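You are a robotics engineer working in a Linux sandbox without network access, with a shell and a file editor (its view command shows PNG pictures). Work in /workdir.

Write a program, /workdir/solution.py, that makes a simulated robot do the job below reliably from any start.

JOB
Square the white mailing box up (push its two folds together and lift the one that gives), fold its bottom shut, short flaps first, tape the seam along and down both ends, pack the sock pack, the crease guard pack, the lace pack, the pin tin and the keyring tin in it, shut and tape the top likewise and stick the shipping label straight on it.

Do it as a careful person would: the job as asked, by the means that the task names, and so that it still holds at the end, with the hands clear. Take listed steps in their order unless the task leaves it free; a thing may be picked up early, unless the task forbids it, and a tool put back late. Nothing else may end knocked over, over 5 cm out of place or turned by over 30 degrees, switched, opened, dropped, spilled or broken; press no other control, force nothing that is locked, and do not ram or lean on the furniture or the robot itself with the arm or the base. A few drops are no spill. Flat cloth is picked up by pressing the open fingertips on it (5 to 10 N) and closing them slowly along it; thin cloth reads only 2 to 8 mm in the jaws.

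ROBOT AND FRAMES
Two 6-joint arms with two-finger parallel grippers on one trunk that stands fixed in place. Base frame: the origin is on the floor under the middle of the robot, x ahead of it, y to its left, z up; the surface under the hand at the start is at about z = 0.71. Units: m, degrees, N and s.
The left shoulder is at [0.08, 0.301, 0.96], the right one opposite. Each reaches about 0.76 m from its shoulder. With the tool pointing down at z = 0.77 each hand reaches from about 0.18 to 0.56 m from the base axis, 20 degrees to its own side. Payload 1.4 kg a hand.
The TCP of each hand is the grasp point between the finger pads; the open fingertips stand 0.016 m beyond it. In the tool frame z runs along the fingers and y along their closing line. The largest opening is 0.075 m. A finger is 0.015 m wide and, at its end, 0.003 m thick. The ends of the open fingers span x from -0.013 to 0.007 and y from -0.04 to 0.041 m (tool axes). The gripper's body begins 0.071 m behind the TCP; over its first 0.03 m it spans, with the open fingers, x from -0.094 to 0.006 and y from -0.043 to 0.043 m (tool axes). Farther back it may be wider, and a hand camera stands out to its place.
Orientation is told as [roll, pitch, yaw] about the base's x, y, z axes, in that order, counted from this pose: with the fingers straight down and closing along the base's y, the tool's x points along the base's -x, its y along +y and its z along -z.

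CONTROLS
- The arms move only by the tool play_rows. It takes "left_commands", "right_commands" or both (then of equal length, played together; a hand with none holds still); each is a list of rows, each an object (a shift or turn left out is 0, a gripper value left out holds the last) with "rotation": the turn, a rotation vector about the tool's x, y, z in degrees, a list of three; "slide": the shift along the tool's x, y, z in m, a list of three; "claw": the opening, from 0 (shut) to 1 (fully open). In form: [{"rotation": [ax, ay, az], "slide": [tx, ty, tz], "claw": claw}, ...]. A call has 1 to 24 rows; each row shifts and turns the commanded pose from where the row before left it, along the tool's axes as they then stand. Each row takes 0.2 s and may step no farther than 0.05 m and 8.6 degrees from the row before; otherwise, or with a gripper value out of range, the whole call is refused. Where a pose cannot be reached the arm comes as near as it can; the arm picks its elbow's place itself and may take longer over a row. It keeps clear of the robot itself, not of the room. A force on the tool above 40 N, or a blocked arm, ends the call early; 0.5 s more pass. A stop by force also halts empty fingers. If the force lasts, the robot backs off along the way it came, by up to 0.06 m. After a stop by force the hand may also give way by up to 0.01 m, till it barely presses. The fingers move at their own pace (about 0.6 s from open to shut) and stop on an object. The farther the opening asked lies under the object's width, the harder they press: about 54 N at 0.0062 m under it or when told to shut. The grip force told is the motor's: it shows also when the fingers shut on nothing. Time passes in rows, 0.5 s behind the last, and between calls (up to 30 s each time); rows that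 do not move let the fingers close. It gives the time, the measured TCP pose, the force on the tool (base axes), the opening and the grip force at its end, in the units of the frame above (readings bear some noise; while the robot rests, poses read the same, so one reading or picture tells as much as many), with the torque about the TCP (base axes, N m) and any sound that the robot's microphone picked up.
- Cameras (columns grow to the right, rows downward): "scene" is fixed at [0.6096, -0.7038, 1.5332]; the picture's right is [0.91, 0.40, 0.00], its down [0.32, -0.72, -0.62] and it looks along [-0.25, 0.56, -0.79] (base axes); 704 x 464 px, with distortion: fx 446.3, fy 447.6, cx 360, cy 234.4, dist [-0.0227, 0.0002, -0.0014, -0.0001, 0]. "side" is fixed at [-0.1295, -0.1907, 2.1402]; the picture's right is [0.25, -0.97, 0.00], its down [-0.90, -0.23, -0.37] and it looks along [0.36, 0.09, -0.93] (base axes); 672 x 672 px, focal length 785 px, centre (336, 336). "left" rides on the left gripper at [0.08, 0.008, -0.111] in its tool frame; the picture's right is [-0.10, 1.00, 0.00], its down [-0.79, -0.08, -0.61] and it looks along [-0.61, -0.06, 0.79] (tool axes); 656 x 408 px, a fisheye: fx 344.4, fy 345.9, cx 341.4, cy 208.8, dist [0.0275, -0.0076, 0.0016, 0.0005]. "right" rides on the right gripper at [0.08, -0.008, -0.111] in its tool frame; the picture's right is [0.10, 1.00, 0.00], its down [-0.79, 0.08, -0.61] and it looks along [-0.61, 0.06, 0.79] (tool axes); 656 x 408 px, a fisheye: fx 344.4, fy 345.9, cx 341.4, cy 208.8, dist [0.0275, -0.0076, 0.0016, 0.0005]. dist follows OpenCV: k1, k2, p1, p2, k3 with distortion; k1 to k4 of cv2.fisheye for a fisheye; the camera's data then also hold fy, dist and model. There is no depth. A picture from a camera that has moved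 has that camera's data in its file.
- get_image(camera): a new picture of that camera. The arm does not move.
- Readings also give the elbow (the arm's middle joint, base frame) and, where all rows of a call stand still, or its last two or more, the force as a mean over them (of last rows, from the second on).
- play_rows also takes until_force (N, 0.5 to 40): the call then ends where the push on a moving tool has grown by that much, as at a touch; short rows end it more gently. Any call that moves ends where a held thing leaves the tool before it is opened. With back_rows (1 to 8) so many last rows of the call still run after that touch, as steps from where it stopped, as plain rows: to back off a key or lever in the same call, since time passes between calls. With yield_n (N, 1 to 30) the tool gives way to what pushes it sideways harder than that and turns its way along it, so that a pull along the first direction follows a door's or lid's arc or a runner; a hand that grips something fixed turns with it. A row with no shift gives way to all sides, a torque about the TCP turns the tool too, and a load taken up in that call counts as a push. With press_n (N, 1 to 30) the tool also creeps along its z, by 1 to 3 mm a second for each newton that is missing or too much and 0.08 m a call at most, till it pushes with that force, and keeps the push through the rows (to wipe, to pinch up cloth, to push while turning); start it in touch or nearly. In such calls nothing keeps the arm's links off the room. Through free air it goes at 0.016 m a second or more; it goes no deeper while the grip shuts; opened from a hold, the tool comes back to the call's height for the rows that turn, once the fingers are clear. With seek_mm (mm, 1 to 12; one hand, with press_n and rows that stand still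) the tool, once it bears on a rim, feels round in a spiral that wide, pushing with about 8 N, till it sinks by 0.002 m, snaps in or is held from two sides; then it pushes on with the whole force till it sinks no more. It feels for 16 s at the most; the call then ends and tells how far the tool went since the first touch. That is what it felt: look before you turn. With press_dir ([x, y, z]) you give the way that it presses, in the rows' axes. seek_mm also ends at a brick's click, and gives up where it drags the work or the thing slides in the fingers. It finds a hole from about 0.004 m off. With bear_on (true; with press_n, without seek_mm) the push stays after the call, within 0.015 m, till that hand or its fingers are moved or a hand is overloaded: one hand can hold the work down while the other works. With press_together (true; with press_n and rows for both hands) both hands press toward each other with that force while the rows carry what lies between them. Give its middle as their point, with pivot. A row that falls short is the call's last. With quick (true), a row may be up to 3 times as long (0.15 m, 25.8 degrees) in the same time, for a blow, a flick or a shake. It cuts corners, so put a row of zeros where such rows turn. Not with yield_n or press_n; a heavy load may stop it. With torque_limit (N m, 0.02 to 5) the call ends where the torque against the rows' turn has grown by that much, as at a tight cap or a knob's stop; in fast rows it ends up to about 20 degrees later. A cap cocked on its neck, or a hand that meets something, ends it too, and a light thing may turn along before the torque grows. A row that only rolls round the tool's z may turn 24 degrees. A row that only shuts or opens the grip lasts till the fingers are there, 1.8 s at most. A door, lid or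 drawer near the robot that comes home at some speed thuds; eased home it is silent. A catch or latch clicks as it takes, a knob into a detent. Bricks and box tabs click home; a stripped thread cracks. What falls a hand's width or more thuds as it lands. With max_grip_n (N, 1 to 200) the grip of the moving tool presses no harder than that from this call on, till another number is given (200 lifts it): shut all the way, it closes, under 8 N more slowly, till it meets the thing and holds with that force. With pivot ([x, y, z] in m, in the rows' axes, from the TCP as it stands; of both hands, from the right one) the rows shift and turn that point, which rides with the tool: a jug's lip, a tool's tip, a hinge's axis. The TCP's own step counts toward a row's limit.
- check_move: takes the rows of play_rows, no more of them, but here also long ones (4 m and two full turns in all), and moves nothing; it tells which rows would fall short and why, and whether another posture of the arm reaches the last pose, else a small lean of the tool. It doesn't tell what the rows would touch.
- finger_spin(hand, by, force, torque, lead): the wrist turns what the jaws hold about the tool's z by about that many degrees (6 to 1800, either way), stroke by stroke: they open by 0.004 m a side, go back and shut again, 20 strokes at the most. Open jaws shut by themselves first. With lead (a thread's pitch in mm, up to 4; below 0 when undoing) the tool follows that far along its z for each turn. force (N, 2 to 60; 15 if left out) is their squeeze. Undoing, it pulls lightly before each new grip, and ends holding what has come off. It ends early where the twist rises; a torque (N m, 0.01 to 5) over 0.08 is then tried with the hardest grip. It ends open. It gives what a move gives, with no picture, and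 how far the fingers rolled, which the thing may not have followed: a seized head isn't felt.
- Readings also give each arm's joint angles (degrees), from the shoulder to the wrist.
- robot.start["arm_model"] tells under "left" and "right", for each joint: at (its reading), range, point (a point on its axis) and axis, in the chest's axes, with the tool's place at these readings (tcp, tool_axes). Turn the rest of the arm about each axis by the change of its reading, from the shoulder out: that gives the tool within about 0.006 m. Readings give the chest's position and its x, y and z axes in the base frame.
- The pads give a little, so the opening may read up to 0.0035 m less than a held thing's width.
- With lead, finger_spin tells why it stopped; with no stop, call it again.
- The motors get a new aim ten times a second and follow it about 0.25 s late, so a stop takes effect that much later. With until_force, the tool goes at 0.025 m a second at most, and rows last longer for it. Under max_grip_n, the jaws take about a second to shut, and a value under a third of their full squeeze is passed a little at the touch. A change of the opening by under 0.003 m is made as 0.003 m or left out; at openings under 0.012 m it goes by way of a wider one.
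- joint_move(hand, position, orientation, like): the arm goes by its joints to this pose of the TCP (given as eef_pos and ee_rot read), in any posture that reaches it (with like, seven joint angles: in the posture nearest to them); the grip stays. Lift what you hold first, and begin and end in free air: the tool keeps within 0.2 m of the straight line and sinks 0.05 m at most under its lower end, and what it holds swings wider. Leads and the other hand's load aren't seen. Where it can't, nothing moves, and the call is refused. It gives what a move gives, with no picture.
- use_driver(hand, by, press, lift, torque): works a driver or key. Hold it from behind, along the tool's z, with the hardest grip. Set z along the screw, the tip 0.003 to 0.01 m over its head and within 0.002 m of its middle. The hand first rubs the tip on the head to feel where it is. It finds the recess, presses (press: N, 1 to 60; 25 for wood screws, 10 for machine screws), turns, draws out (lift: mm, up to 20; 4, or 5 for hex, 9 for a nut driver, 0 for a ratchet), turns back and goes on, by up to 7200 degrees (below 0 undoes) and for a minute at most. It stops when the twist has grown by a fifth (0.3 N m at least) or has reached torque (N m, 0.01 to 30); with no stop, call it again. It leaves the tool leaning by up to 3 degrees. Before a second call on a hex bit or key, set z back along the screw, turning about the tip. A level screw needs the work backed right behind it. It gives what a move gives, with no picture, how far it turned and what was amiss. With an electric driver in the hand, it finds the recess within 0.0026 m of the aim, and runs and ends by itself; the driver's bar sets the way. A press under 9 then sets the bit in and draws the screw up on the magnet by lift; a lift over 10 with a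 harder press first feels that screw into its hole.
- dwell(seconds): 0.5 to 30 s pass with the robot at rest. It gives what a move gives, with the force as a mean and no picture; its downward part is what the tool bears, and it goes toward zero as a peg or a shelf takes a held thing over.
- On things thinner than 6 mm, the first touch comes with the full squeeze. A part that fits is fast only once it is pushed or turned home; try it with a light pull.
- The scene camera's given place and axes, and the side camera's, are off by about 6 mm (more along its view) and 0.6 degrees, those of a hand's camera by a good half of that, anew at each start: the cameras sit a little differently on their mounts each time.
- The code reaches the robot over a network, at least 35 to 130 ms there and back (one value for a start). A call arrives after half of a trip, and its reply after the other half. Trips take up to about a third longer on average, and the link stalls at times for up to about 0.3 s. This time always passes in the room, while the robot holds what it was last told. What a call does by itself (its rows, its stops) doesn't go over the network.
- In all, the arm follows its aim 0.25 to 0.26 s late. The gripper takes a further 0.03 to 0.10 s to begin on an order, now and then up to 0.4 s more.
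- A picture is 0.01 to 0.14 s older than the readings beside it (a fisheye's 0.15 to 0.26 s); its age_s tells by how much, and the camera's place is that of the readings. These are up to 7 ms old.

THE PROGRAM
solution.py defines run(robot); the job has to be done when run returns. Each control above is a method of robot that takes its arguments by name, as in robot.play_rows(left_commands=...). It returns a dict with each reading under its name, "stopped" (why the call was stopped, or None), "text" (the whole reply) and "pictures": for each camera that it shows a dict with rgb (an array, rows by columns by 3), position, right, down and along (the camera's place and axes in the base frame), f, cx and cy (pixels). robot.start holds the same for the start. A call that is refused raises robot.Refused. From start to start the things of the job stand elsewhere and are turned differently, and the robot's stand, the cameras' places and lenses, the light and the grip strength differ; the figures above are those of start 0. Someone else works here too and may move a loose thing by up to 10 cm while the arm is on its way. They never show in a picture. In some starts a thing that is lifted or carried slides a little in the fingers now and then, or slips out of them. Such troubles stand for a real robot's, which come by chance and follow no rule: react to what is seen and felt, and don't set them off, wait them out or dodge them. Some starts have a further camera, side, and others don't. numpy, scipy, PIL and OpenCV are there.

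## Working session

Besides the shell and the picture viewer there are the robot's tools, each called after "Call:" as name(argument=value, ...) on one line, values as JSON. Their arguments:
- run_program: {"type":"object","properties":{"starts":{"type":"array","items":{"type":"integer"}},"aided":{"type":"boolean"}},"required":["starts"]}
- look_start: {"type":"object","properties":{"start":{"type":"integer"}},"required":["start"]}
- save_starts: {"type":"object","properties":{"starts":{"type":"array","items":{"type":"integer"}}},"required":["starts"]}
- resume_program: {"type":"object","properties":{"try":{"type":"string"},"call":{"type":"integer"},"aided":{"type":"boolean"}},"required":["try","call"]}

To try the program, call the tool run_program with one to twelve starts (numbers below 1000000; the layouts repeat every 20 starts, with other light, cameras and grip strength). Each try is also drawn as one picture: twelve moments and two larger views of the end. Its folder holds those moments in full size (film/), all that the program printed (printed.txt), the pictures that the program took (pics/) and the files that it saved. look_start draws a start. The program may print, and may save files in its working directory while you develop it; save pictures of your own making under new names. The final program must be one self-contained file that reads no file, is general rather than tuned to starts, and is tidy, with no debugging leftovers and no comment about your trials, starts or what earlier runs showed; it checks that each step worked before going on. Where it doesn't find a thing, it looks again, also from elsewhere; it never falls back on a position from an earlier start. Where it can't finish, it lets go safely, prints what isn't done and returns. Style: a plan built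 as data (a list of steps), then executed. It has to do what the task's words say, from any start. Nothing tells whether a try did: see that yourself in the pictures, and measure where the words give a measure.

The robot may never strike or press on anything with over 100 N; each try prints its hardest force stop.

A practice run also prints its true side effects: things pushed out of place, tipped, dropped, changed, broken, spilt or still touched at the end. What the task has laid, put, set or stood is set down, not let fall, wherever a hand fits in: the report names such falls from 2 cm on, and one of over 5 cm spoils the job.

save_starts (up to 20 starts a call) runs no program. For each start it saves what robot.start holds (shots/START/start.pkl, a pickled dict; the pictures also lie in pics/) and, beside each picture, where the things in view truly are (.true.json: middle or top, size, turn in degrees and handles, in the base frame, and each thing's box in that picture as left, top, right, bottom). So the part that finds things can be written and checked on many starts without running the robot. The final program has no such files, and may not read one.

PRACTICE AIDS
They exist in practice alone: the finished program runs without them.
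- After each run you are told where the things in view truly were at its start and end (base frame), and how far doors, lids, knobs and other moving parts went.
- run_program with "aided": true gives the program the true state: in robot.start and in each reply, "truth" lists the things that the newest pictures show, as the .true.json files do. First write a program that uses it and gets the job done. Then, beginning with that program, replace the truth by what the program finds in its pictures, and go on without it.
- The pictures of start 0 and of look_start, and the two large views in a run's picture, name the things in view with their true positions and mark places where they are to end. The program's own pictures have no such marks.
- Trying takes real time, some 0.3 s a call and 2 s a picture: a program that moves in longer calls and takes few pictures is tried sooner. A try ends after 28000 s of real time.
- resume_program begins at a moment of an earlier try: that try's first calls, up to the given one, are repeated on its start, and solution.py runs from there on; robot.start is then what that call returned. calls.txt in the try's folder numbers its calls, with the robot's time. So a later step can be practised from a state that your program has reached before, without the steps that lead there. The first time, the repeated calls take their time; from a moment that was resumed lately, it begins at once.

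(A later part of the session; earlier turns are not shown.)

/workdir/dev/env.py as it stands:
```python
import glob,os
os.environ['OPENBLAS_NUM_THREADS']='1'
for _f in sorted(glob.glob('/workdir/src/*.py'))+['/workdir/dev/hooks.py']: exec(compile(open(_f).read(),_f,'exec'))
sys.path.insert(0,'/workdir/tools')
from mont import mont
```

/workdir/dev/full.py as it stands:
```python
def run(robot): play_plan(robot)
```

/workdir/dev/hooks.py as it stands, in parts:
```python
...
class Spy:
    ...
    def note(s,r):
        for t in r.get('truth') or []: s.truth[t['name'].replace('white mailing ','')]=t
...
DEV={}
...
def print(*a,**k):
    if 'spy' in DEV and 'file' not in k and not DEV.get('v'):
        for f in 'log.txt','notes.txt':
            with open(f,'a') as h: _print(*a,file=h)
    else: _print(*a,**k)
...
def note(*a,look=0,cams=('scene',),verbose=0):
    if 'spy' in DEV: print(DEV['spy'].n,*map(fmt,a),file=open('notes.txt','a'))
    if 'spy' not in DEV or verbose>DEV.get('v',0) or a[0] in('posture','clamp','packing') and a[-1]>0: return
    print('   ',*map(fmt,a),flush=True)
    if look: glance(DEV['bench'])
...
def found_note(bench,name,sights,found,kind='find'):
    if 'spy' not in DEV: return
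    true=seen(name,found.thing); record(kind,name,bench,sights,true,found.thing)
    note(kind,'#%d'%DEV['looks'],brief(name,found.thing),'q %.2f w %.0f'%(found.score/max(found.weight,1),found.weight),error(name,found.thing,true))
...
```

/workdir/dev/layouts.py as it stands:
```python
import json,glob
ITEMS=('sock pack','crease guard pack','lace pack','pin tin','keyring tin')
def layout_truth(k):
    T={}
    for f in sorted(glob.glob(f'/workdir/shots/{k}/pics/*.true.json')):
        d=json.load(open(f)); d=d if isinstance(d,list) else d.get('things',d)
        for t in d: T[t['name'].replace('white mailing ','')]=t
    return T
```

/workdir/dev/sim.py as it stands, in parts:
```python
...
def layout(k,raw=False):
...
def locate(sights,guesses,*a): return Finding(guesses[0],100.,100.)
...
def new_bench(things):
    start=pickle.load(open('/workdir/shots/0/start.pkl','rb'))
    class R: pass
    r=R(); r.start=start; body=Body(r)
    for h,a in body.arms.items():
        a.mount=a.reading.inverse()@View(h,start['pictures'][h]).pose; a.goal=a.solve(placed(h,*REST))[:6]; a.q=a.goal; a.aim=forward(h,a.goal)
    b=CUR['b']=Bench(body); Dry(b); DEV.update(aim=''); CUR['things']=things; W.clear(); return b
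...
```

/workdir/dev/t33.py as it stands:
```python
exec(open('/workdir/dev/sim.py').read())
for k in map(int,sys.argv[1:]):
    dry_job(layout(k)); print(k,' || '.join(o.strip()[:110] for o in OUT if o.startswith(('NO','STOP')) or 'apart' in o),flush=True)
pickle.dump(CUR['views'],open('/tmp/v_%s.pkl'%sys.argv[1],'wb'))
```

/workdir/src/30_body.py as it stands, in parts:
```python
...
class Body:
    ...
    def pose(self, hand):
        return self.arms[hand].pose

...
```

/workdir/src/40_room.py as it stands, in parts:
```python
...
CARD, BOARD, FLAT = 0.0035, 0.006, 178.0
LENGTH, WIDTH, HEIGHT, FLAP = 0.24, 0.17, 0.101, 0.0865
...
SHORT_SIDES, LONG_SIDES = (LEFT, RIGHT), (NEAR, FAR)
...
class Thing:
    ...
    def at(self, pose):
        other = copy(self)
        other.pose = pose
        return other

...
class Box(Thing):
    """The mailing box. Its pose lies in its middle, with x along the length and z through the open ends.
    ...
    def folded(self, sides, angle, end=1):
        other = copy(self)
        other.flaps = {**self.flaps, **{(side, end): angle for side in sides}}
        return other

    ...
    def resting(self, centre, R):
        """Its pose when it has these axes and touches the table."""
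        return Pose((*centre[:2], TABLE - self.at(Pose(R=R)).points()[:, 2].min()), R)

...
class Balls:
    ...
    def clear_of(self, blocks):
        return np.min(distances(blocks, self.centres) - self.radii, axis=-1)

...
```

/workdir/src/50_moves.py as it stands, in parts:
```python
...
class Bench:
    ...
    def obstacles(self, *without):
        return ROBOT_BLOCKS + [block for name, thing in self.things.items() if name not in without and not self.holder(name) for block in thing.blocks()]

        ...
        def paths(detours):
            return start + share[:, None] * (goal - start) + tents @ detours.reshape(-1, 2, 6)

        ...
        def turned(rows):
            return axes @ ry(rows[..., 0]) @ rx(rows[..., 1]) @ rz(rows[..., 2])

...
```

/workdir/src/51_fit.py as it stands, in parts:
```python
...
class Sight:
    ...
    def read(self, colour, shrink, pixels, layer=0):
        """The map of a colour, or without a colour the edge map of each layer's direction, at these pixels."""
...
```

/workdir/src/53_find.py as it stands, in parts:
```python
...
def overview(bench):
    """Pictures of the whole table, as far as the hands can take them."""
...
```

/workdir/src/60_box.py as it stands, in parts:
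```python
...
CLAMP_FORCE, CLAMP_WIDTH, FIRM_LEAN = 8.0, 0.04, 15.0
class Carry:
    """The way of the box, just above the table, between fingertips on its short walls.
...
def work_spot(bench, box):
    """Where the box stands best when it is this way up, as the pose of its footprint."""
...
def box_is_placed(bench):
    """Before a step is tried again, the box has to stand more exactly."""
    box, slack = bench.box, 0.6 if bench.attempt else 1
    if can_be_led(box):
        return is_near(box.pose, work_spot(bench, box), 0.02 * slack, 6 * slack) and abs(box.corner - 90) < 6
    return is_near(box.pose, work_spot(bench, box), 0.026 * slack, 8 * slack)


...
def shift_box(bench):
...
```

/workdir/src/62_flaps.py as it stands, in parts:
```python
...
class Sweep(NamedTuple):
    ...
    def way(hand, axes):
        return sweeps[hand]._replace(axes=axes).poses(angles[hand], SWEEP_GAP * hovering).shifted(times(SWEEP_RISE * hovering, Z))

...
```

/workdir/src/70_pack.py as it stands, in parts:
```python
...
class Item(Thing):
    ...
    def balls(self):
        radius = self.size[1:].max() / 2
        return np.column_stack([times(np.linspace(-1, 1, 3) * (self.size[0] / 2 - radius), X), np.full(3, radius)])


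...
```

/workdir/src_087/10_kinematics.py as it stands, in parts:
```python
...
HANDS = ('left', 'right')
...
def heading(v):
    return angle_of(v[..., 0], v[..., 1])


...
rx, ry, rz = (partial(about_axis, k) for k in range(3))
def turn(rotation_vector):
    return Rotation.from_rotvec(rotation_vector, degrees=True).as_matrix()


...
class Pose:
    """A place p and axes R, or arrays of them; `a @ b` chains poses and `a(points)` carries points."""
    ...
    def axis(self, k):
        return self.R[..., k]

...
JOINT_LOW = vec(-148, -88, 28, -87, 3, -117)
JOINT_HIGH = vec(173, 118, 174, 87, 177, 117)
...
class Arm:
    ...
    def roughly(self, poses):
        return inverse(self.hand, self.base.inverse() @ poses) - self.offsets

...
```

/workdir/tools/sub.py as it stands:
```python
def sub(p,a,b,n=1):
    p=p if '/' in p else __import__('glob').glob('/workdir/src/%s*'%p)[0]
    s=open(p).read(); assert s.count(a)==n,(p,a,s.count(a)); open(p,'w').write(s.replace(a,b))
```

```bash
cd /workdir && cat dev/hooks.py && cat tools/build.py && cat tools/lg.sh
```

```text
# ================= DEV ONLY
import os,sys,pickle,time,glob,json,traceback
np.set_printoptions(precision=3,suppress=True,linewidth=200)
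_G=globals()
class _P(pickle.Pickler):
    def persistent_id(s,o):
        if isinstance(o,type) and _G.get(o.__name__) is o and o.__module__==_P.__module__: return o.__name__
class _U(pickle.Unpickler):
    def persistent_load(s,n): return _G[n]
def pdump(o,f):
    with open(f,'wb') as h: _P(h).dump(o)
def pload(f):
    with open(f,'rb') as h: return _U(h).load()
class Spy:
    def __init__(s,robot):
        s.r=robot; s.start=robot.start; s.Refused=robot.Refused; s.last=robot.start; s.truth={}; s.n=0; s.note(robot.start); s.body=None; s.extra={}
        s.log='/workdir/state/%d_%d.log'%(time.time(),os.getpid())
    def __reduce__(s): return (dict,())
    def note(s,r):
        for t in r.get('truth') or []: s.truth[t['name'].replace('white mailing ','')]=t
    def __getattr__(s,name):
        f=getattr(s.r,name)
        def g(**kw):
            r=f(**kw); s.note(r); s.n+=1
            if 'time' in r:
                s.last=r
                if s.body is not None: s.dump()
            ex={k:v for k,v in r.items() if not(k.endswith(('_eef_pos','_ee_rot','_ft_force','_ft_torque','_width','_grip_force','_joint angles','_elbow','_mean force')) or k in('stopped','text','time','truth','pictures','chest position','chest axes','taken') or 'allow a turn' in k or (k,str(v))==('heard','rip') or k in('stops so far','head pan, tilt'))}
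            if ex or r.get('stopped'): print('  !!',s.n,r.get('time'),name,ex,r.get('stopped'))
            return r
        return g
    def dump(s):
        import io
        b=io.BytesIO(); _P(b).dump((s.body,s.extra)); r=s.last
        with open(s.log,'ab') as h: pickle.dump((np.r_[r['left_eef_pos'],r['right_eef_pos']],r['time'],s.n,b.getvalue()),h)
def load_state(spy):
    import io
    best=None; here=np.r_[spy.start['left_eef_pos'],spy.start['right_eef_pos']]
    for f in sorted(glob.glob('/workdir/state/*.log'))[::-1][:60]:
        with open(f,'rb') as h:
            while True:
                try: p,t,n,b=pickle.load(h)
                except Exception: break
                d=np.abs(p-here).max()+abs(t-spy.start['time'])*1e-3
                if best is None or d<=best[0]-(0 if best[3]==f else 1e-9): best=(d,n,b,f)
        if best and best[0]<3e-4: break
    if best is None or best[0]>0.008: body,extra,n=pload(glob.glob('/workdir/state/*_t64.pkl')[0])[0],{},41; assert abs(spy.start['time']-64)<1,best and best[0]
    else: body,extra=_U(io.BytesIO(best[2])).load(); n=best[1]
    body.sounds=[]; body.robot=spy; spy.n=n; spy.body=body; spy.extra=extra
    for a in body.arms.values(): a.read(spy.start)
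    print('== RESUMED',n); return body,extra
def crop(v,c,half=60,s=5,g=0.7,step=10):
    x0,y0=int(c[0]-half),int(c[1]-half)
    M=np.array([[s,0,-x0*s],[0,s,-y0*s]],float)
    im=cv2.warpAffine(cv2.cvtColor(v.rgb,cv2.COLOR_RGB2BGR),M,(2*half*s,2*half*s),flags=cv2.INTER_CUBIC); im=(255*(im/255.)**g).astype(np.uint8)
    for k in range(-(-x0//step)*step,x0+2*half,step): cv2.line(im,((k-x0)*s,0),((k-x0)*s,6),(0,255,255)); k%(2*step) or cv2.putText(im,str(k),((k-x0)*s-12,18),0,0.4,(0,255,255))
    for k in range(-(-y0//step)*step,y0+2*half,step): cv2.line(im,(0,(k-y0)*s),(6,(k-y0)*s),(0,255,255)); k%(2*step) or cv2.putText(im,str(k),(8,(k-y0)*s+4),0,0.4,(0,255,255))
    return im,(lambda p:tuple(np.round((np.array(p)-[x0,y0])*s).astype(int).tolist()))
def tri(obs):
    A=np.zeros((3,3));b=np.zeros(3)
    for v,px in obs:
        r=v.pose.R@v.bearings(np.array(px,float)); P=np.eye(3)-np.outer(r,r); A+=P; b+=P@v.pose.p
    p=np.linalg.solve(A,b); return p,[np.linalg.norm(v.project(p)-px).round(1) for v,px in obs]
SIDES={'left':(1,0),'right':(-1,0),'front':(0,-1),'back':(0,1)}
def truth_box(T,guess=None,say=True):
    T={k:t for k,t in T.items()}; obs=[]; box=Box(Pose())
    for n in ('box right wall','box left wall'):
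        if n in T: box.corner=180-T[n]['now']
    if 'box back wall' in T: box.corner=T['box back wall']['now']
    if guess is not None: box.flaps=dict(guess.flaps)
    for n,sd in SIDES.items():
        k='box' if n=='front' else f'box {n} wall'
        if k in T: obs.append((box.wall(sd)[0](CARD/2*Y),T[k]['centre']))
        for e,en in ((-1,'bottom'),(1,'top')):
            k=f'box {n} {en} flap'
            if k in T: box.flaps[sd,e]=T[k]['now']; obs.append((box.flap(sd,e)((0,0,FLAP/2)),T[k]['centre']))
    a,b=(np.array(v) for v in zip(*obs)); r,rs=Rotation.align_vectors(b-b.mean(0),a-a.mean(0)); R=r.as_matrix()
    box.pose=Pose(b.mean(0)-R@a.mean(0),R)
    if say: print('   box',box.pose.p,'u',R[:,0].round(2),'w',R[:,2].round(2),'yaw %.1f corner %.1f'%(heading(R[:,0]),box.corner),'fit mm %.1f/%d'%(np.abs(box.pose(a)-b).max()*1000,len(a)),*[e+':'+','.join('%.0f'%box.flaps[sd,k] for sd in SIDES.values()) for e,k in(('B',-1),('T',1))])
    return box

DEV={}
_print=print
def print(*a,**k):
    if 'spy' in DEV and 'file' not in k and not DEV.get('v'):
        for f in 'log.txt','notes.txt':
            with open(f,'a') as h: _print(*a,file=h)
    else: _print(*a,**k)
def fmt(a):
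    if isinstance(a,(float,np.floating)): return '%.4g'%a
    return str(a)
def note(*a,look=0,cams=('scene',),verbose=0):
    if 'spy' in DEV: print(DEV['spy'].n,*map(fmt,a),file=open('notes.txt','a'))
    if 'spy' not in DEV or verbose>DEV.get('v',0) or a[0] in('posture','clamp','packing') and a[-1]>0: return
    print('   ',*map(fmt,a),flush=True)
    if look: glance(DEV['bench'])
def contacts(tag): pass
def begin(bench,aim):
    DEV['aim']=aim
    if 'spy' in DEV: mark(bench.body,aim.replace(' ','_')+'#%d'%bench.attempt)
def mark(body,tag): body.robot.dump(); print('== MARK',tag,'call',body.robot.n,'time',body.robot.last['time'],'cpu %.0f'%time.process_time(),flush=True)
def true_thing(name,T,belief=None):
    """what the truth says, in the program's terms"""
    flat=lambda t,turn_by:Pose(t['centre'],rz(t['yaw']+turn_by))
    if name=='box':
        b=truth_box(T,say=False); sx=np.sign(b.pose.R[1,0]); sz=belief.top_end if belief else 1; sy=sx*sz
        o=Box(b.pose@Pose(R=np.diag([sx,sy,sz])),90+sz*(b.corner-90)); o.top_end=sz; names={v:k for k,v in SIDES.items()}
        for (side,end) in o.flaps:
            k=((int(sx*side[0]),int(sy*side[1])),int(sz*end))
            o.flaps[side,end]=b.flaps[k] if 'box %s %s flap'%(names[k[0]],'top' if k[1]>0 else 'bottom') in T or not belief else belief.flaps[side,end]
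        return o.upright()
    if name==GUN: return GUN_SHAPE.at(flat(T['red tape gun'],0)@Pose((.0366,.0099,0)))
    if name==FEEDER: return FEEDER_SHAPE.at(flat(T['shipping label'],90) if 'shipping label' in T and abs(T['shipping label']['centre'][2]-.791)<.003 else flat(T['label feeder'],90)@Pose((-.026,0,.038)))
    if name in GOODS:
        return Item(GOODS[name],60<T[name].get('tilt',0)<120 and not GOODS[name].round).at(flat(T[name],0))
    if name in BOARDS:
        t=T['prize board' if name==BOARDS[0] else 'tan work board']; return board(*t['size'][:2]).at(flat(t,0))
    foot=flat(T['mailing box leaflet'],90)@Pose((-.103,0,-.133))
    if name=='leaflet': return LEAFLET_SHAPE.at(foot)
    return TABLE_SHAPE.at(Pose((foot.p[0]-.34,0,TABLE)))
ALL=lambda:('box',GUN,FEEDER,*GOODS,*BOARDS,'leaflet','table')
def brief(name,t):
    s='%s %.3f %.3f %.3f yaw %.1f'%(name,*t.pose.p,heading(t.pose.axis(0)))
    if name=='box': s+=' cor %.0f top %s '%(t.corner,t.top.round(1))+' '.join(','.join('%.0f'%t.flaps[sd,e] for sd in SHORT_SIDES+LONG_SIDES) for e in(1,-1))
    return s
def record(kind,name,bench,sights,true,found=None):
    meta=[{k:v for k,v in vars(w.view).items() if k not in('rgb','free')} for w in sights]; DEV['looks']=DEV.get('looks',-1)+1
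    with open('looks.log','ab') as h: _P(h).dump(dict(kind=kind,name=name,aim=DEV.get('aim'),views=meta,things=dict(bench.things),loads=dict(bench.loads),arms=bench.body.arms,true=true,found=found,T=dict(DEV['spy'].truth),time=DEV['spy'].last['time'],hold=bench.gun_hold))
def seen(name,belief,T=None):
    try: return true_thing(name,T or DEV['spy'].truth,belief)
    except Exception as e: return None
def error(name,t,true):
    if true is None: return ''
    d=(t.pose.p-true.pose.p)*1000; yaw=0 if getattr(t,'round',0) else wrap(heading(t.pose.axis(0))-heading(true.pose.axis(0)),360 if name in(GUN,FEEDER) else 180)
    s='err %.0f %.0f %.0f %.1f'%(*d,yaw); bad=np.linalg.norm(d)>8 or abs(yaw)>4
    if name=='box':
        fl=np.array([t.flaps[sd,1]-true.flaps[sd,1] for sd in SHORT_SIDES+LONG_SIDES]); s+=' cor %.0f fl %s'%(t.corner-true.corner,','.join('%.0f'%f for f in fl)); bad|=np.abs(fl).max()>10 or abs(t.corner-true.corner)>4 or t.top@true.top<.9
    return s+' BAD'*bool(bad)
def survey_note(bench,sights):
    if 'spy' not in DEV: return
    true={n:seen(n,None) for n in ALL()}; record('survey',None,bench,sights,true)
    e={n:error(n,t,true[n]) for n,t in bench.things.items() if n not in('table','leaflet')}; note('survey',*[n+' '+x for n,x in e.items() if 'BAD' in x]); note(str(e),verbose=1)
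def found_note(bench,name,sights,found,kind='find'):
    if 'spy' not in DEV: return
    true=seen(name,found.thing); record(kind,name,bench,sights,true,found.thing)
    note(kind,'#%d'%DEV['looks'],brief(name,found.thing),'q %.2f w %.0f'%(found.score/max(found.weight,1),found.weight),error(name,found.thing,true))
def confirm_note(bench,name,sights,here,around):
    if 'spy' not in DEV: return
    true=seen(name,bench.things[name]); record('confirm',name,bench,sights,true,here.thing); gap=lambda f:'%.0f'%(np.linalg.norm(f.thing.pose.p-bench.things[name].pose.p)*1000)
    e=error(name,bench.things[name],true); note('confirm','#%d'%DEV['looks'],name,'here',gap(here),'%.0f/%.0f'%here[1:],'around',gap(around),'%.0f'%around.score,'belief',e,verbose='BAD' not in e)
def true_gun(T,gun):
    t=T.get('red tape gun')
    if t and 'handles' in t:
        c,h=gun.inverse()(np.array([t['centre'],t['handles'][0]])); return (c-(-.0366,-.0099,0))*1000,-angle_of(c[0]-h[0],c[2]-h[2]),angle_of(c[0]-h[0],c[1]-h[1])-angle_of(.0934,.0171)
def grip_note(bench,hand,sights,gun,found):
    if 'spy' not in DEV: return
    T=DEV['spy'].truth; record('grip',hand,bench,sights,None,found.thing); a,b=true_gun(T,gun.pose),true_gun(T,found.thing.pose); f=lambda x:'%.0f %.0f %.0f p %.1f s %.1f'%(*x[0],*x[1:]) if x else ''
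    note('grip','#%d'%DEV['looks'],hand,bench.gun_hold,'q %.2f w %.0f'%(found.score/max(found.weight,1),found.weight),'moved %.0f mm %.0f deg'%tuple(np.array(gun.pose.gap(found.thing.pose))*(1000,1)),'| was',f(a),'| left',f(b))
_look=Body.look
def _counted(s,name):
    v=_look(s,name); v.index=DEV['pics']=DEV.get('pics',-1)+1; v.state={h:(a.goal.copy(),a.width) for h,a in s.arms.items()}; return v
Body.look=_counted
def play_plan(robot,first=None,last=None):
    spy=Spy(robot); aims=[st.aim for st in PLAN]; index=lambda t:next(i for i,a in enumerate(aims) if t in a)
    if robot.start['time']>0.5: body,extra=load_state(spy); bench=extra['bench']; i0=index(first) if first else extra['step']
    else: body=spy.body=Body(spy); bench=spy.extra['bench']=Bench(body); i0=0
    DEV.update(spy=spy,bench=bench,aim='')
    for i in range(i0,index(last)+1 if last else len(PLAN)):
        spy.extra['step']=i
        try: achieve(bench,PLAN[i])
        except Failed as e: _print('STOPPED',e); mark(body,'stopped'); return
    if not last: clear_hands(bench)
    t=spy.truth.get('shipping label')
    if t and bench.labelled: b=true_thing('box',spy.truth,bench.box); note('label',((b.pose.inverse()(t['centre'])-DECK*Z)*1000).round(),wrap(t['yaw']-heading(b.pose.axis(0))+90,180),t['tilt'])
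    mark(body,'end'); print('.\n'*0,end='')
def offline(run_dir,call):
    import io
    t=float([l for l in open(run_dir+'/calls.txt') if l.split()[0]==str(call)][0].split()[1])
    for f in sorted(glob.glob('/workdir/state/*.log'))[::-1]:
        with open(f,'rb') as h:
            while True:
                try: p,tt,n,b=pickle.load(h)
                except Exception: break
                if abs(n-call)<90 and abs(tt-t)<0.051: return _U(io.BytesIO(b)).load()[1]['bench']
import sys,glob
parts=[open(f).read() for f in sorted(glob.glob('/workdir/src/*.py'))]
for f in sys.argv[1:]: parts.append(open('/workdir/dev/'+f).read())
open('/workdir/solution.py','w').write(''.join(parts)); compile(''.join(parts),'s','exec')
#!/bin/bash
# compact log: lg.sh run [from-pattern]
sed -e 's/== MARK //; s/ cpu [0-9]*//; s/_the_/_/g; s/^ *//' runs/$1/log.txt | grep -v '^touch\|^bent\|^laid\|^press' | awk -v p="${2:-.}" '$0~p{f=1} f' | cut -c1-${3:-150}
```

```bash
cd /workdir && cat > dev/t35.py <<'EOF'
exec(open('/workdir/dev/sim.py').read())
k=int(sys.argv[1]); th=layout(k); b=new_bench(th); b.things=dict(th); b.homes={n:t.pose for n,t in th.items()}
box=Box(Pose()).folded(SHORT_SIDES+LONG_SIDES,90.,-1); box.top_end=1
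R=rz(90)@rx(-90); box=box.at(Pose(R=R)); sp=work_spot(b,box); b.box=box.at(box.resting(sp.p,sp.R@rx(-90))); print(b.box.top,b.box.pose.p)
for n,t in th.items(): print(n,t.pose.p,heading(t.pose.axis(0)))
bench=b
start = bench.box.pose
rolled = rx(90) @ rz(-heading(start.axis(0))) @ start.R
spot0 = work_spot(bench, bench.box.at(Pose(R=rz(90) @ rolled)))
print(spot0.p)
for dx,dy,yaw,tilt,lean in (0,0,0,20,15),(0,.02,0,20,15),(0,-.02,0,20,15),(0,0,-5,20,15),(0,0,5,20,15),(.01,0,0,20,15),(-.015,0,0,20,15),(0,0,0,28,15),(0,0,0,20,22):
    spot=Pose(spot0.p+(dx,dy,0),rz(yaw)@spot0.R)
    goal = bench.box.resting(spot.p, spot.R @ rolled)
    depth = WIDTH / 2 + CARD if abs(rolled[2, 2]) > 0.7 else HEIGHT / 2 + FLAP
    tilted = goal.turned(turn(-tilt * spot.axis(0)), spot(depth * Y))
    t0=time.time(); c=Carry(bench,tilted,goal,lean); o=[]
    for h in HANDS:
        q=b.body.arms[h].roughly(c.paths[h]); m=np.minimum(q-JOINT_LOW,JOINT_HIGH-q); cl=b.balls(h,q,CLAMP_WIDTH).clear_of(b.obstacles('box')); o+=[h,'joint',m.min(0).argmin(),m.min().round(),'at',m.min(1).argmin(),'blocks',cl.min().round(3),cl.argmin()]
    print(dx,dy,yaw,tilt,lean,'%.2f'%c.margin,*o,'%.1fs'%(time.time()-t0))
EOF
python3 tools/build.py hooks.py full.py && python3 dev/t35.py 12
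```

```text
[-1.  0.  0.] [0.34  0.    0.798]
box [0.246 0.057 0.717] 99.92574424354149
tape gun [ 0.341 -0.283  0.745] 0.0
label feeder [ 0.311 -0.44   0.791] 0.0
sock pack [0.395 0.47  0.735] -90.0
crease guard pack [0.3   0.475 0.733] -90.0
lace pack [0.21  0.48  0.729] -90.0
pin tin [0.355 0.35  0.729] -90.0
keyring tin [0.24  0.355 0.727] -90.0
prize board [0.3   0.425 0.713] -90.0
work board [ 0.306 -0.368  0.713] -90.0
leaflet [0.45 0.13 0.71] 0.0
table [0.11 0.   0.71] 0.0
[0.34 0.   0.71]
0 0 0 20 15 -0.33 left joint 2 8.0 at 1 blocks 0.015 33 right joint 3 -3.0 at 30 blocks -0.003 32 0.7s
0 0.02 0 20 15 -0.09 left joint 4 7.0 at 0 blocks 0.013 32 right joint 3 -1.0 at 30 blocks 0.0 32 0.7s
0 -0.02 0 20 15 -0.53 left joint 4 9.0 at 30 blocks 0.015 33 right joint 3 -5.0 at 30 blocks -0.006 32 0.6s
0 0 -5 20 15 -0.07 left joint 2 6.0 at 2 blocks 0.012 33 right joint 4 2.0 at 16 blocks 0.001 32 0.6s
0 0 5 20 15 -0.75 left joint 4 8.0 at 30 blocks 0.015 33 right joint 3 -7.0 at 30 blocks -0.01 32 0.6s
0.01 0 0 20 15 -0.40 left joint 2 7.0 at 2 blocks 0.014 33 right joint 3 -4.0 at 30 blocks -0.004 32 0.6s
-0.015 0 0 20 15 -0.22 left joint 4 11.0 at 0 blocks 0.015 33 right joint 3 -2.0 at 30 blocks -0.002 32 0.6s
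0 0 0 28 15 0.45 left joint 4 11.0 at 0 blocks 0.023 29 right joint 3 3.0 at 26 blocks 0.009 28 0.6s
0 0 0 20 22 -0.28 left joint 2 8.0 at 1 blocks 0.016 33 right joint 3 1.0 at 30 blocks 0.004 32 0.7s
```

```bash
cd /workdir && python3 - <<'EOF'
import sys; sys.path.insert(0,'/workdir/tools')
from sub import sub
sub('60','''    spot = work_spot(bench, bench.box.at(Pose(R=rz(90) @ rolled)))
    goal = bench.box.resting(spot.p, spot.R @ rolled)
    depth = WIDTH / 2 + CARD if abs(rolled[2, 2]) > 0.7 else HEIGHT / 2 + FLAP
    tilted = goal.turned(turn(-(8 if goal.p[2] > start.p[2] else 20) * spot.axis(0)), spot(depth * Y))
    carry = Carry(bench, tilted, goal)
    if carry.margin > 0.1 or box_is_placed(bench):
        carry.run(bench)
    else:
        shift_box(bench)''','''    depth = WIDTH / 2 + CARD if abs(rolled[2, 2]) > 0.7 else HEIGHT / 2 + FLAP

    def carry_to(aside):
        spot = work_spot(bench, bench.box.at(Pose(R=rz(90) @ rolled))) @ Pose(0.018 * aside * X, rz(-5 * aside))
        goal = bench.box.resting(spot.p, spot.R @ rolled)
        return Carry(bench, goal.turned(turn(-(8 if goal.p[2] > start.p[2] else 20) * spot.axis(0)), spot(depth * Y)), goal)

    carry = carry_to(0)
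    if carry.margin > 0.1:
        carry.run(bench)
    elif box_is_placed(bench):
        max(carry, carry_to(1), carry_to(-1), key=lambda way: way.margin).run(bench)
    else:
        shift_box(bench)''')
sub('53','''            wide = overview(bench) #DEV
            found = locate(wide, seeds, blocks, 0.24)
''','''            sights = overview(bench)
            found = locate(sights, seeds, blocks, 0.24)
''')
sub('53',"found_note(bench, name, wide, found, 'wide') #DEV","found_note(bench, name, sights, found, 'wide') #DEV")
sub('53','print_ = shares','ink = shares'); sub('53',"note('print', print_)","note('print', ink)"); sub('53','bench.labelled = print_ >','bench.labelled = ink >')
EOF
python3 tools/build.py hooks.py full.py && (python3 dev/t33.py 12 & python3 dev/p1.py 087_start140 087_start141 087_start143; wait); ls runs | tail -10; cat dev/p1.py
```

```text
pack the keyring tin: the left hand cannot reach where it has to go
12 take the tape gun in the left hand: apart -15 kr30@0.85 5 || take the tape gun in the right hand: apart -9 || put the tape gun back: apart -9 kr30@0.90 8 || STOPPED could not pack the keyring tin
086_start120
086_start132
087_start140
087_start143
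087_start145
087_start147
087_start149
087_start152
087_start157
087_start158
exec(open('/workdir/dev/vis.py').read())
Q={}
def note(*a,**k): Q[a[1]]=a[2:]
for r in sys.argv[1:]:
    L=read_looks(r)[0]; b,S=sights_of(L); t0=time.time(); th=take_stock(S)
    print(r,'%.0fs'%(time.time()-t0),' | '.join('%s %s q%.2f'%(n[:3],' '.join(err(t,L['true'][n],360 if n in(GUN,FEEDER) else 180).split()[k] for k in (0,1,3)),Q[n][0]/Q[n][1]) for n,t in th.items()),flush=True)Traceback (most recent call last):
  File "/workdir/dev/p1.py", line 6, in <module>
    print(r,'%.0fs'%(time.time()-t0),' | '.join('%s %s q%.2f'%(n[:3],' '.join(err(t,L['true'][n],360 if n in(GUN,FEEDER) else 180).split()[k] for k in (0,1,3)),Q[n][0]/Q[n][1]) for n,t in th.items()),flush=True)
                                     ~~~~~~~~~~^^^^^^^^^^^^^^^^^^^^^^^^^^^^^^^^^^^^^^^^^^^^^^^^^^^^^^^^^^^^^^^^^^^^^^^^^^^^^^^^^^^^^^^^^^^^^^^^^^^^^^^^^^^^^^^^^^^^^^^^^^^^^^^^^^^^^^^^^^^^^^^^^^^^^^^^
  File "/workdir/dev/p1.py", line 6, in <genexpr>
    print(r,'%.0fs'%(time.time()-t0),' | '.join('%s %s q%.2f'%(n[:3],' '.join(err(t,L['true'][n],360 if n in(GUN,FEEDER) else 180).split()[k] for k in (0,1,3)),Q[n][0]/Q[n][1]) for n,t in th.items()),flush=True)
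                                                                                                                                                                ~^^^
KeyError: 'table'
```

```bash
cd /workdir && cat src/65_tape.py src/50_moves.py
```

```text
# ---------------------------------------------------------------- the tape gun

# The gun's axes: the origin is in the middle of the roll, x points from the handle to the head, z is up when it lies.
ROLLER, ROLLER_RADIUS = vec(0.105, -0.0608, 0), 0.012
GUN_CENTRE, GUN_WEIGHT = vec(-0.01, -0.012, 0), 4.3
GUN_BALLS = np.array([(0.03 * cos(a), 0.03 * sin(a), 0, 0.03) for a in range(0, 360, 60)] + [(x, -0.028, 0, 0.016) for x in (-0.175, -0.125, -0.08)]
                     + [(0.1, -0.055, z, 0.018) for z in (-0.012, 0.012)] + [(0.07, -0.045, 0, 0.025)])
HANDLE = block_between((-0.19, -0.039, -0.016), (-0.058, -0.017, 0.016))
GUN_SHAPE = Thing([*disc(0.053, 0.048), HANDLE, block_between((-0.076, -0.045, -0.03), (0.1, -0.015, -0.027)), block_between((0.085, -0.073, -0.027), (0.117, -0.035, 0.025))],
                  [HANDLE.edges(), *(pieces(*ring(radius, z)) for radius in (0.037, 0.053) for z in (-0.024, 0.024))], 180,
                  red=np.vstack([ring(0.024, -0.024)[::2], ring(0.024, 0.024)[::2], *(HANDLE.pose(patch(0.13, 0.014, 4) + z * Z) for z in (-0.016, 0.016))]),
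                  orange=np.vstack([ring(0.045, z) for z in (-0.024, 0.024)]))
# The gun goes from hand to hand through these holds, each of which leaves room for the next.
HOLDS = LEFT_TAPING, LIFTING, BY_THE_ROLL, RIGHT_TAPING = range(4)
TAPING = {'left': LEFT_TAPING, 'right': RIGHT_TAPING}


def gun_hold(bench, hold):
    """The hand and its load. Where the gun lies near the robot, the lifting hand leans farther, so that its camera clears the trunk."""
    cramped = np.interp(bench.homes[GUN].p[0], (0.335, 0.375), (1, 0))
    hand, width, grip = [('left', 0.023, Pose((-0.17, -0.028, 0), rx(180) @ ry(56))),
                         ('right', 0.023, Pose((-0.1, -0.028, 0.005 * cramped - 0.002), tool_axes(0, 12 + 5 * cramped, 0))),
                         ('left', 0.051, Pose(0.036 * rz(75) @ X, axes_from(rz(75) @ -X, rz(75) @ Y))),
                         ('right', 0.023, Pose((-0.15, -0.028, 0), ry(40)))][hold]
    return hand, Load(GUN, grip, width, GUN_BALLS, GUN_WEIGHT, GUN_CENTRE, ROLLER)


def grip_gun(bench, gun, hold):
    body, (hand, load) = bench.body, gun_hold(bench, hold)
    body.settle([hand])
    body.move({hand: gun @ load.grip}, step=0.015)
    body.grip([hand], 0)
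    note('gripped', hand, body.arms[hand].width, verbose=1) #DEV
    if not load.fills(body.arms[hand]):
        raise Failed(f'the {hand} hand has missed the tape gun')
    bench.load(OTHER[hand], None)
    bench.load(hand, load)
    bench.gun_hold = hold


def take_gun(bench):
    find(bench, GUN)
    gun = bench.things[GUN].pose
    grip = gun @ gun_hold(bench, LIFTING)[1].grip
    bench.travel({'right': grip @ Pose(-0.06 * Z)}, claw=0.05)
    confirm(bench, GUN)
    grip_gun(bench, gun, LIFTING)
    bench.body.must(bench.body.move({'right': grip.shifted(0.09 * Z)}, step=0.012))


def meeting_place(bench, loads):
    """A pose of the gun, in free air, in which both hands can hold it with little load on their wrists and little twist in their jaws."""
    blocks = bench.obstacles()

    def poses(rows):
        return Pose(rows[..., :3], rz(rows[..., 3]) @ ry(rows[..., 4]) @ rx(rows[..., 5]))

    def score(rows):
        gun, margins, effort = poses(rows[:, None]), [], 0
        for hand, load in loads.items():
            arm, tool, centre = bench.body.arms[hand], gun @ load.grip, load.grip.inverse()(GUN_CENTRE)
            q = arm.roughly(tool @ Pose([0 * Z, -0.06 * Z]))
            droop = np.linalg.norm(joint_torques(hand, q, [(centre, -GUN_WEIGHT * Z)]) / STIFFNESS, axis=-1)
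            margins += [joint_margin(q) / 20, arm_balls(arm, q, 0.05).clear_of(blocks) / 0.05, (9 - droop) / 3]
            effort = effort + np.abs(q[:, 1] - arm.goal).max(axis=1) / 1500 + 3 * np.abs(cross(centre, tool.R[:, 0, 2])[:, 1])
        margins.append(Balls(gun(GUN_BALLS[:, :3])[:, None], GUN_BALLS[:, 3]).clear_of(blocks) / 0.05)
        return np.minimum(np.min(np.broadcast_arrays(*margins), axis=(0, 2)), 1) - effort - (rows[:, 2] - 1) / 2

    best, margin = search(score, (0.3, -0.2, 0.93, -180, -60, -180), (0.55, 0.15, 1.2, 180, 90, 180), count=400)
    note('meet', best, margin, verbose=1) #DEV
    return poses(best)


def pass_gun(bench, hold):
    body, giver, (taker, load) = bench.body, bench.holder(GUN), gun_hold(bench, hold)
    bench.retire([taker])
    bench.travel({giver: meeting_place(bench, {giver: bench.loads[giver], taker: load}) @ bench.loads[giver].grip})
    body.settle([giver], 0.003)
    look_at_grip(bench)
    gun = body.pose(giver) @ bench.loads[giver].grip.inverse()
    bench.travel({taker: gun @ load.grip @ Pose(-0.06 * Z)}, claw=0.075)
    grip_gun(bench, gun, hold)
    body.stay(HANDS, claw={giver: 0.075, taker: 0}, rest=4)
    body.move({giver: body.goal(giver) @ Pose(-0.06 * Z)}, step=0.015)
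    bench.keep_hold(taker)
    bench.retire([giver])


def fetch_gun(hold, bench):
    """Only the right hand reaches the gun where it lies."""
    if not bench.holder(GUN):
        take_gun(bench)
    while bench.gun_hold != hold:
        pass_gun(bench, bench.gun_hold + (1 if hold > bench.gun_hold else -1))


def gun_is_held(hold, bench):
    return bench.holder(GUN) and bench.gun_hold == hold


def return_gun(bench):
    body, home = bench.body, bench.homes[GUN]
    fetch_gun(LIFTING, bench)
    grip = (home @ bench.loads['right'].grip).shifted(0.004 * Z)
    bench.travel({'right': grip.shifted(0.09 * Z)}, rest=2)
    bench.keep_hold('right')
    body.move({'right': grip.shifted(0.012 * Z)}, step=0.015)
    body.settle(['right'], 0.003)
    body.move({'right': grip}, step=0.004)
    bench.load('right', None)
    bench.things[GUN] = bench.things[GUN].at(home)
    body.stay(['right'], rest=2)
    body.grip(['right'], 0.05)
    body.move({'right': grip @ Pose(-0.07 * Z)}, step=0.015)


def gun_is_home(bench):
    return not bench.holder(GUN) and is_near(bench.things[GUN].pose, bench.homes[GUN], 0.03, 12)


# Each hand tapes its own half of a seam, from the top down its end: a push on the other end would spin the light box.
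# A leg of a stroke: how far the roller is from the box's middle and above its flaps, by what angle the handle goes ahead,
# and the push outward and upward. The roller rounds the edge in the air, where a push would throw it off.
ON_END, ON_TOP = END + ROLLER_RADIUS, ROLLER_RADIUS
STRIP_STARTS = {'left': 0.025, 'right': -0.055}
DOWN_THE_END = [(END, ON_TOP + 0.008, 47, 0, 0), (ON_END + 0.012, 0.004, 52, 0, 0), (ON_END + 0.012, -0.014, 57, 0, 0),
                (ON_END, -0.016, 57, -0.5, 0)] + [(ON_END, -depth, 57, -4.8, 0) for depth in (0.018, 0.034, 0.05)]
CUTTING = [(ON_END, -0.052, lead, -3.5, 0) for lead in (49, 42, 36, 31)]


def along_the_top(start):
    stops = between(start, END - 0.012, 0.028)
    return ([(start, ON_TOP + 0.01, 43, 0, 0), (start, ON_TOP, 43, 0, -0.5)] + [(along, ON_TOP, 44, 0, -5) for along in stops]
            + [(stops[-1], ON_TOP, 45, 0, -0.5)])


def taping(bench, hand, along, up, lead):
    """The pose of the hand that holds the gun so."""
    axes = np.column_stack([-Z, -SIDE[hand] * X, SIDE[hand] * Y]) @ rz(lead)
    return bench.box.pose @ Pose(triple(SIDE[hand] * along, 0, DECK + up), axes) @ Pose(-ROLLER) @ bench.loads[hand].grip


def roll_along(bench, hand, legs, until=None):
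    """Run the roller through legs, or till a sound is heard, and steer it along the seam. Gives the leg with that sound.

    The other hand, which bears on the box, pushes back."""
    body, box, arm, other = bench.body, bench.box, bench.body.arms[hand], OTHER[hand]
    inside, hold, bearing = box.pose.inverse(), body.goal(other), body.arms[other].push[2] * Z
    for leg in legs:
        aside = inside(arm.target(arm.contact))[1] - 0.6 * inside(arm.pose(arm.contact))[1]
        path = straight(body.goal(hand), taping(bench, hand, *leg[:3]).shifted(aside * box.pose.axis(1)), 0.008, least=4)
        pushes = stretched([arm.push, leg[4] * Z + SIDE[hand] * leg[3] * box.pose.axis(0)], len(path))
        body.must(body.follow({hand: path, other: [hold] * len(path)}, {hand: pushes, other: bearing - pushes * (1, 1, 0)}, rest=1))
        note('leg', *(np.array(leg) * (1000, 1000, 1, 1, 1)).round().astype(int), ((inside(arm.pose(arm.contact)) - DECK * Z) * (1000 * SIDE[hand], 1000, 1000)).round().astype(int), (body.arms[other].miss * 1000).round().astype(int), body.heard, verbose=1) #DEV
        if np.linalg.norm(arm.miss) > 0.03:
            raise Failed('the tape gun ran off the box')
        if until and until in body.heard:
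            return leg


def hold_corner(bench, hand, gun):
    """The hand bears on its near corner of the box, clear of the gun's way."""
    body, box = bench.body, bench.box
    outward, weight = SIDE[hand] * box.pose.axis(0), -SEAM_FORCE * Z
    spot = partial(touching, box.pose((SIDE[hand] * 0.095, 0.06, DECK)), -Z)
    bearing = spot(bench.posture(hand, spot, [box], leaning(outward, 8, outward), (8, 12, 90), others=gun, push=weight))
    bench.travel({hand: bearing.shifted(0.04 * Z)}, claw=0)
    confirm(bench, 'box')
    body.settle([hand], 0.003)
    body.move({hand: bearing}, step=0.008)
    body.move({hand: bearing}, {hand: weight}, rest=1)


def tape_half(hand, bench):
    """The left hand's strip comes first and keeps the flaps shut. The right hand's overlaps it. Tipping the blade onto the tape cuts it."""
    body, other, start = bench.body, OTHER[hand], STRIP_STARTS[hand]
    bench.travel({hand: taping(bench, hand, 0.04, 0.07, 51)}, rest=2)
    look_at_grip(bench)
    if hand == 'left':
        press_seam(bench, [other], 0.08, SEAM_FORCE)
        bench.box = bench.box.folded(LONG_SIDES, 90.0)
    else:
        legs = np.transpose(along_the_top(start))[:3]
        hold_corner(bench, other, bench.balls(hand, body.arms[hand].roughly(taping(bench, hand, *legs))))
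    bench.travel({hand: taping(bench, hand, start, ON_TOP + 0.025, 43)})
    body.settle([hand], 0.003)
    try:
        roll_along(bench, hand, along_the_top(start) + DOWN_THE_END)
    except Failed:
        roll_along(bench, hand, DOWN_THE_END)
    cut = roll_along(bench, hand, CUTTING, until='snap')
    roll_along(bench, hand, [(*(cut or CUTTING[-1])[:3], 0, 0), (ON_END + 0.03, -0.04, 40, 0, 0)])
    body.withdraw({other: 0.04 * Z})
    if not cut:
        raise Failed('the tape was not cut')


# ---------------------------------------------------------------- the workplace and free moves in it

GUN, FEEDER, BOARDS = 'tape gun', 'label feeder', ('prize board', 'work board')


class Load(NamedTuple):
    """A thing in a hand. The hand's grip, balls that fill the thing, and its two points are told in its own axes."""
    name: str
    grip: Pose
    width: float
    balls: np.ndarray
    weight: float = 0.0
    centre: np.ndarray = 0 * Z
    contact: np.ndarray = 0 * Z

    def fills(self, arm):
        return abs(arm.width - self.width + 0.001) < 0.006


class Bench:
    """The robot with what it knows of its workplace."""

    def __init__(self, body):
        self.body = body
        self.things = {}
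        self.homes = {}
        self.loads = dict.fromkeys(HANDS)
        self.gun_hold = None
        self.taped = set()
        self.labelled = False
        self.attempt = 0

    @property
    def box(self):
        return self.things['box']

    @box.setter
    def box(self, box):
        self.things['box'] = box

    def holder(self, name):
        return next((hand for hand, load in self.loads.items() if load and load.name == name), None)

    def load(self, hand, load):
        """From now on the hand carries this load, or none."""
        arm = self.body.arms[hand]
        target, self.loads[hand] = arm.target, load
        arm.carried, arm.contact = ([(load.grip.inverse()(load.centre), -load.weight * Z)], load.grip.inverse()(load.contact)) if load else ([], TIP)
        arm.goal = arm.solve(target, arm.push)[:6]

    def obstacles(self, *without):
        return ROBOT_BLOCKS + [block for name, thing in self.things.items() if name not in without and not self.holder(name) for block in thing.blocks()]

    def balls(self, hand, q=None, width=None):
        """The arm with what it holds, where it stands unless joint angles are given."""
        arm, load = self.body.arms[hand], self.loads[hand]
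        held = load and np.column_stack([load.grip.inverse()(load.balls[:, :3]), load.balls[:, 3]])
        return arm_balls(arm, arm.goal if q is None else q, arm.width if width is None else width, held)

    def route(self, hand, goal, other):
        """A free path of joint angles to `goal`, straight or by way of two detours."""
        start, blocks = self.body.arms[hand].goal, self.obstacles()
        share = np.linspace(0, 1, 31)
        tents = np.array([np.interp(share, (0, 1 / 3, 2 / 3, 1), peak) for peak in ((0, 1, 0, 0), (0, 0, 1, 0))]).T

        def paths(detours):
            return start + share[:, None] * (goal - start) + tents @ detours.reshape(-1, 2, 6)

        def room(q):
            balls = self.balls(hand, q)
            return np.minimum(balls.clear_of(blocks), balls.apart_from(other) - 0.01)

        first, last = room(np.array([start, goal])) - 0.002
        wanted = np.minimum(0.032, np.minimum(first + 0.09 * share, last + 0.09 * (1 - share)))

        def score(detours):
            q = paths(detours)
            lack = np.maximum(wanted - room(q), np.maximum(-1.5 - joint_margin(q), 0) / 100).clip(0).max(axis=1)
            return -lack - np.abs(detours).mean(axis=1) * 1e-4

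        detours = np.zeros(12)
        if score(detours[None])[0] < 0:
            span = np.tile(vec(35, 40, 50, 50, 40, 40), 2)
            detours, best = search(score, -span, span, count=120)
            if best < -0.02:
                raise Failed(f'the {hand} hand finds no free way')
        path = paths(detours)[0]
        effort = np.cumsum(np.r_[0, np.max(np.abs(np.diff(path, axis=0)) / JOINT_PACE, axis=1) + 1e-6])
        at = np.linspace(0, effort[-1], int(np.ceil(effort[-1])) + 1)[1:]
        return np.column_stack([np.interp(at, effort, column) for column in path.T] + [0 * at] * 3)

    def travel(self, targets, claw=None, rest=0):
        """Bring the hands to poses in free air, together where they stay apart. Fingers shut first and open last."""
        body = self.body
        goals = {hand: body.states(hand, [pose])[0, :6] for hand, pose in targets.items()}
        wanted = {hand: 0 if self.loads[hand] else body.arms[hand].width if claw is None else for_hand(claw, hand) for hand in targets}
        narrow = {hand: min(width, body.arms[hand].width) for hand, width in wanted.items()}
        for hand, width in narrow.items():
            body.arms[hand].width, body.arms[hand].trim = width, np.zeros(6)
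        standing = {hand: self.balls(hand) for hand in HANDS}
        order = sorted(goals, key=lambda hand: -self.balls(hand, goals[hand]).apart_from(standing[OTHER[hand]]))
        paths = {}
        for hand in order:
            paths[hand] = self.route(hand, goals[hand], standing[OTHER[hand]])
            standing[hand] = self.balls(hand, goals[hand])
        turns = [{hand: path} for hand, path in paths.items()]
        if len(paths) == 2:
            left, right = (self.balls(hand, stretched([body.arms[hand].state, *paths[hand]], 30)[:, :6]) for hand in HANDS)
            if left.apart_from(right).min() > min(0.04, standing['left'].apart_from(standing['right']) - 0.002):
                turns = [paths]
        for moves in turns:
            body.must(body.play(moves, claw=None if claw is None else narrow, rest=rest * (wanted == narrow)))
        if wanted != narrow:
            body.stay(targets, claw=wanted, rest=3)

    def retire(self, hands=HANDS):
        self.travel({hand: placed(hand, *REST) for hand in hands})

    def keep_hold(self, hand):
        """Fails if the fingers show that they no longer have the load."""
        load = self.loads[hand]
        if not load.fills(self.body.arms[hand]):
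            self.load(hand, None)
            raise Failed(f'the {load.name} is not in the {hand} hand')

    def back_off(self):
        """Get the hands out of whatever they touch, keeping what they carry."""
        body = self.body
        body.call('dwell', seconds=0.5)
        for hand, arm in body.arms.items():
            with suppress(Failed):
                if self.loads[hand]:
                    self.keep_hold(hand)
            body.stay([hand], claw=None if self.loads[hand] else max(arm.width + 0.012, 0.03), rest=3)
        for hand in HANDS:
            back = Z if self.loads[hand] else unit(0.3 * Z - body.goal(hand).axis(2))
            for distance in 0.05, 0.025:
                with suppress(Failed):
                    if self.balls(hand).clear_of(self.obstacles()) < 0.04:
                        body.withdraw({hand: distance * back})

    def posture(self, hand, poses, boxes, axes, freedom, width=0.0, others=None, push=0 * Z):
        """The tool axes that leave the arm most room in `poses(axes)`, which are shared out among some states of the box.

        They differ from `axes` by no more than the angles of `freedom` about the tool's y, x and z. The command for a push
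        lies well beyond the true pose, and the robot wants that clear of its trunk too."""
        arm, room = self.body.arms[hand], self.obstacles('box')
        scenes = [box.blocks() for box in boxes]
        others = self.balls(OTHER[hand]) if others is None else others

        def turned(rows):
            return axes @ ry(rows[..., 0]) @ rx(rows[..., 1]) @ rz(rows[..., 2])

        def score(rows):
            q = arm.roughly(poses(turned(rows)[:, None]))
            balls = self.balls(hand, q, width)
            rest = balls.without_tips()
            parts = np.split(rest.centres, len(scenes), axis=1)
            own = np.hstack([Balls(part, rest.radii).clear_of(scene) for part, scene in zip(parts, scenes)])
            command = q - arm.load(q, push) / STIFFNESS
            margins = (joint_margin(q) / 12, rest.clear_of(room) / 0.02, own / 0.008, balls.apart_from(others) / 0.025,
                       joint_margin(command) / 6, self.balls(hand, command, width).clear_of(ROBOT_BLOCKS) / 0.012 - 0.8)
            return np.minimum(np.min(np.broadcast_arrays(*margins), axis=(0, 2)), 1) - np.hypot(rows[:, 0], rows[:, 1]) / 100 - np.abs(rows[:, 2]) / 1000

        best, margin = search(score, -np.array(freedom), freedom, count=100)
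        note('posture', hand, best.round(), margin) #DEV
        if margin < -0.8:
            raise Failed(f'the {hand} hand finds no posture for its work')
        return turned(best)
```

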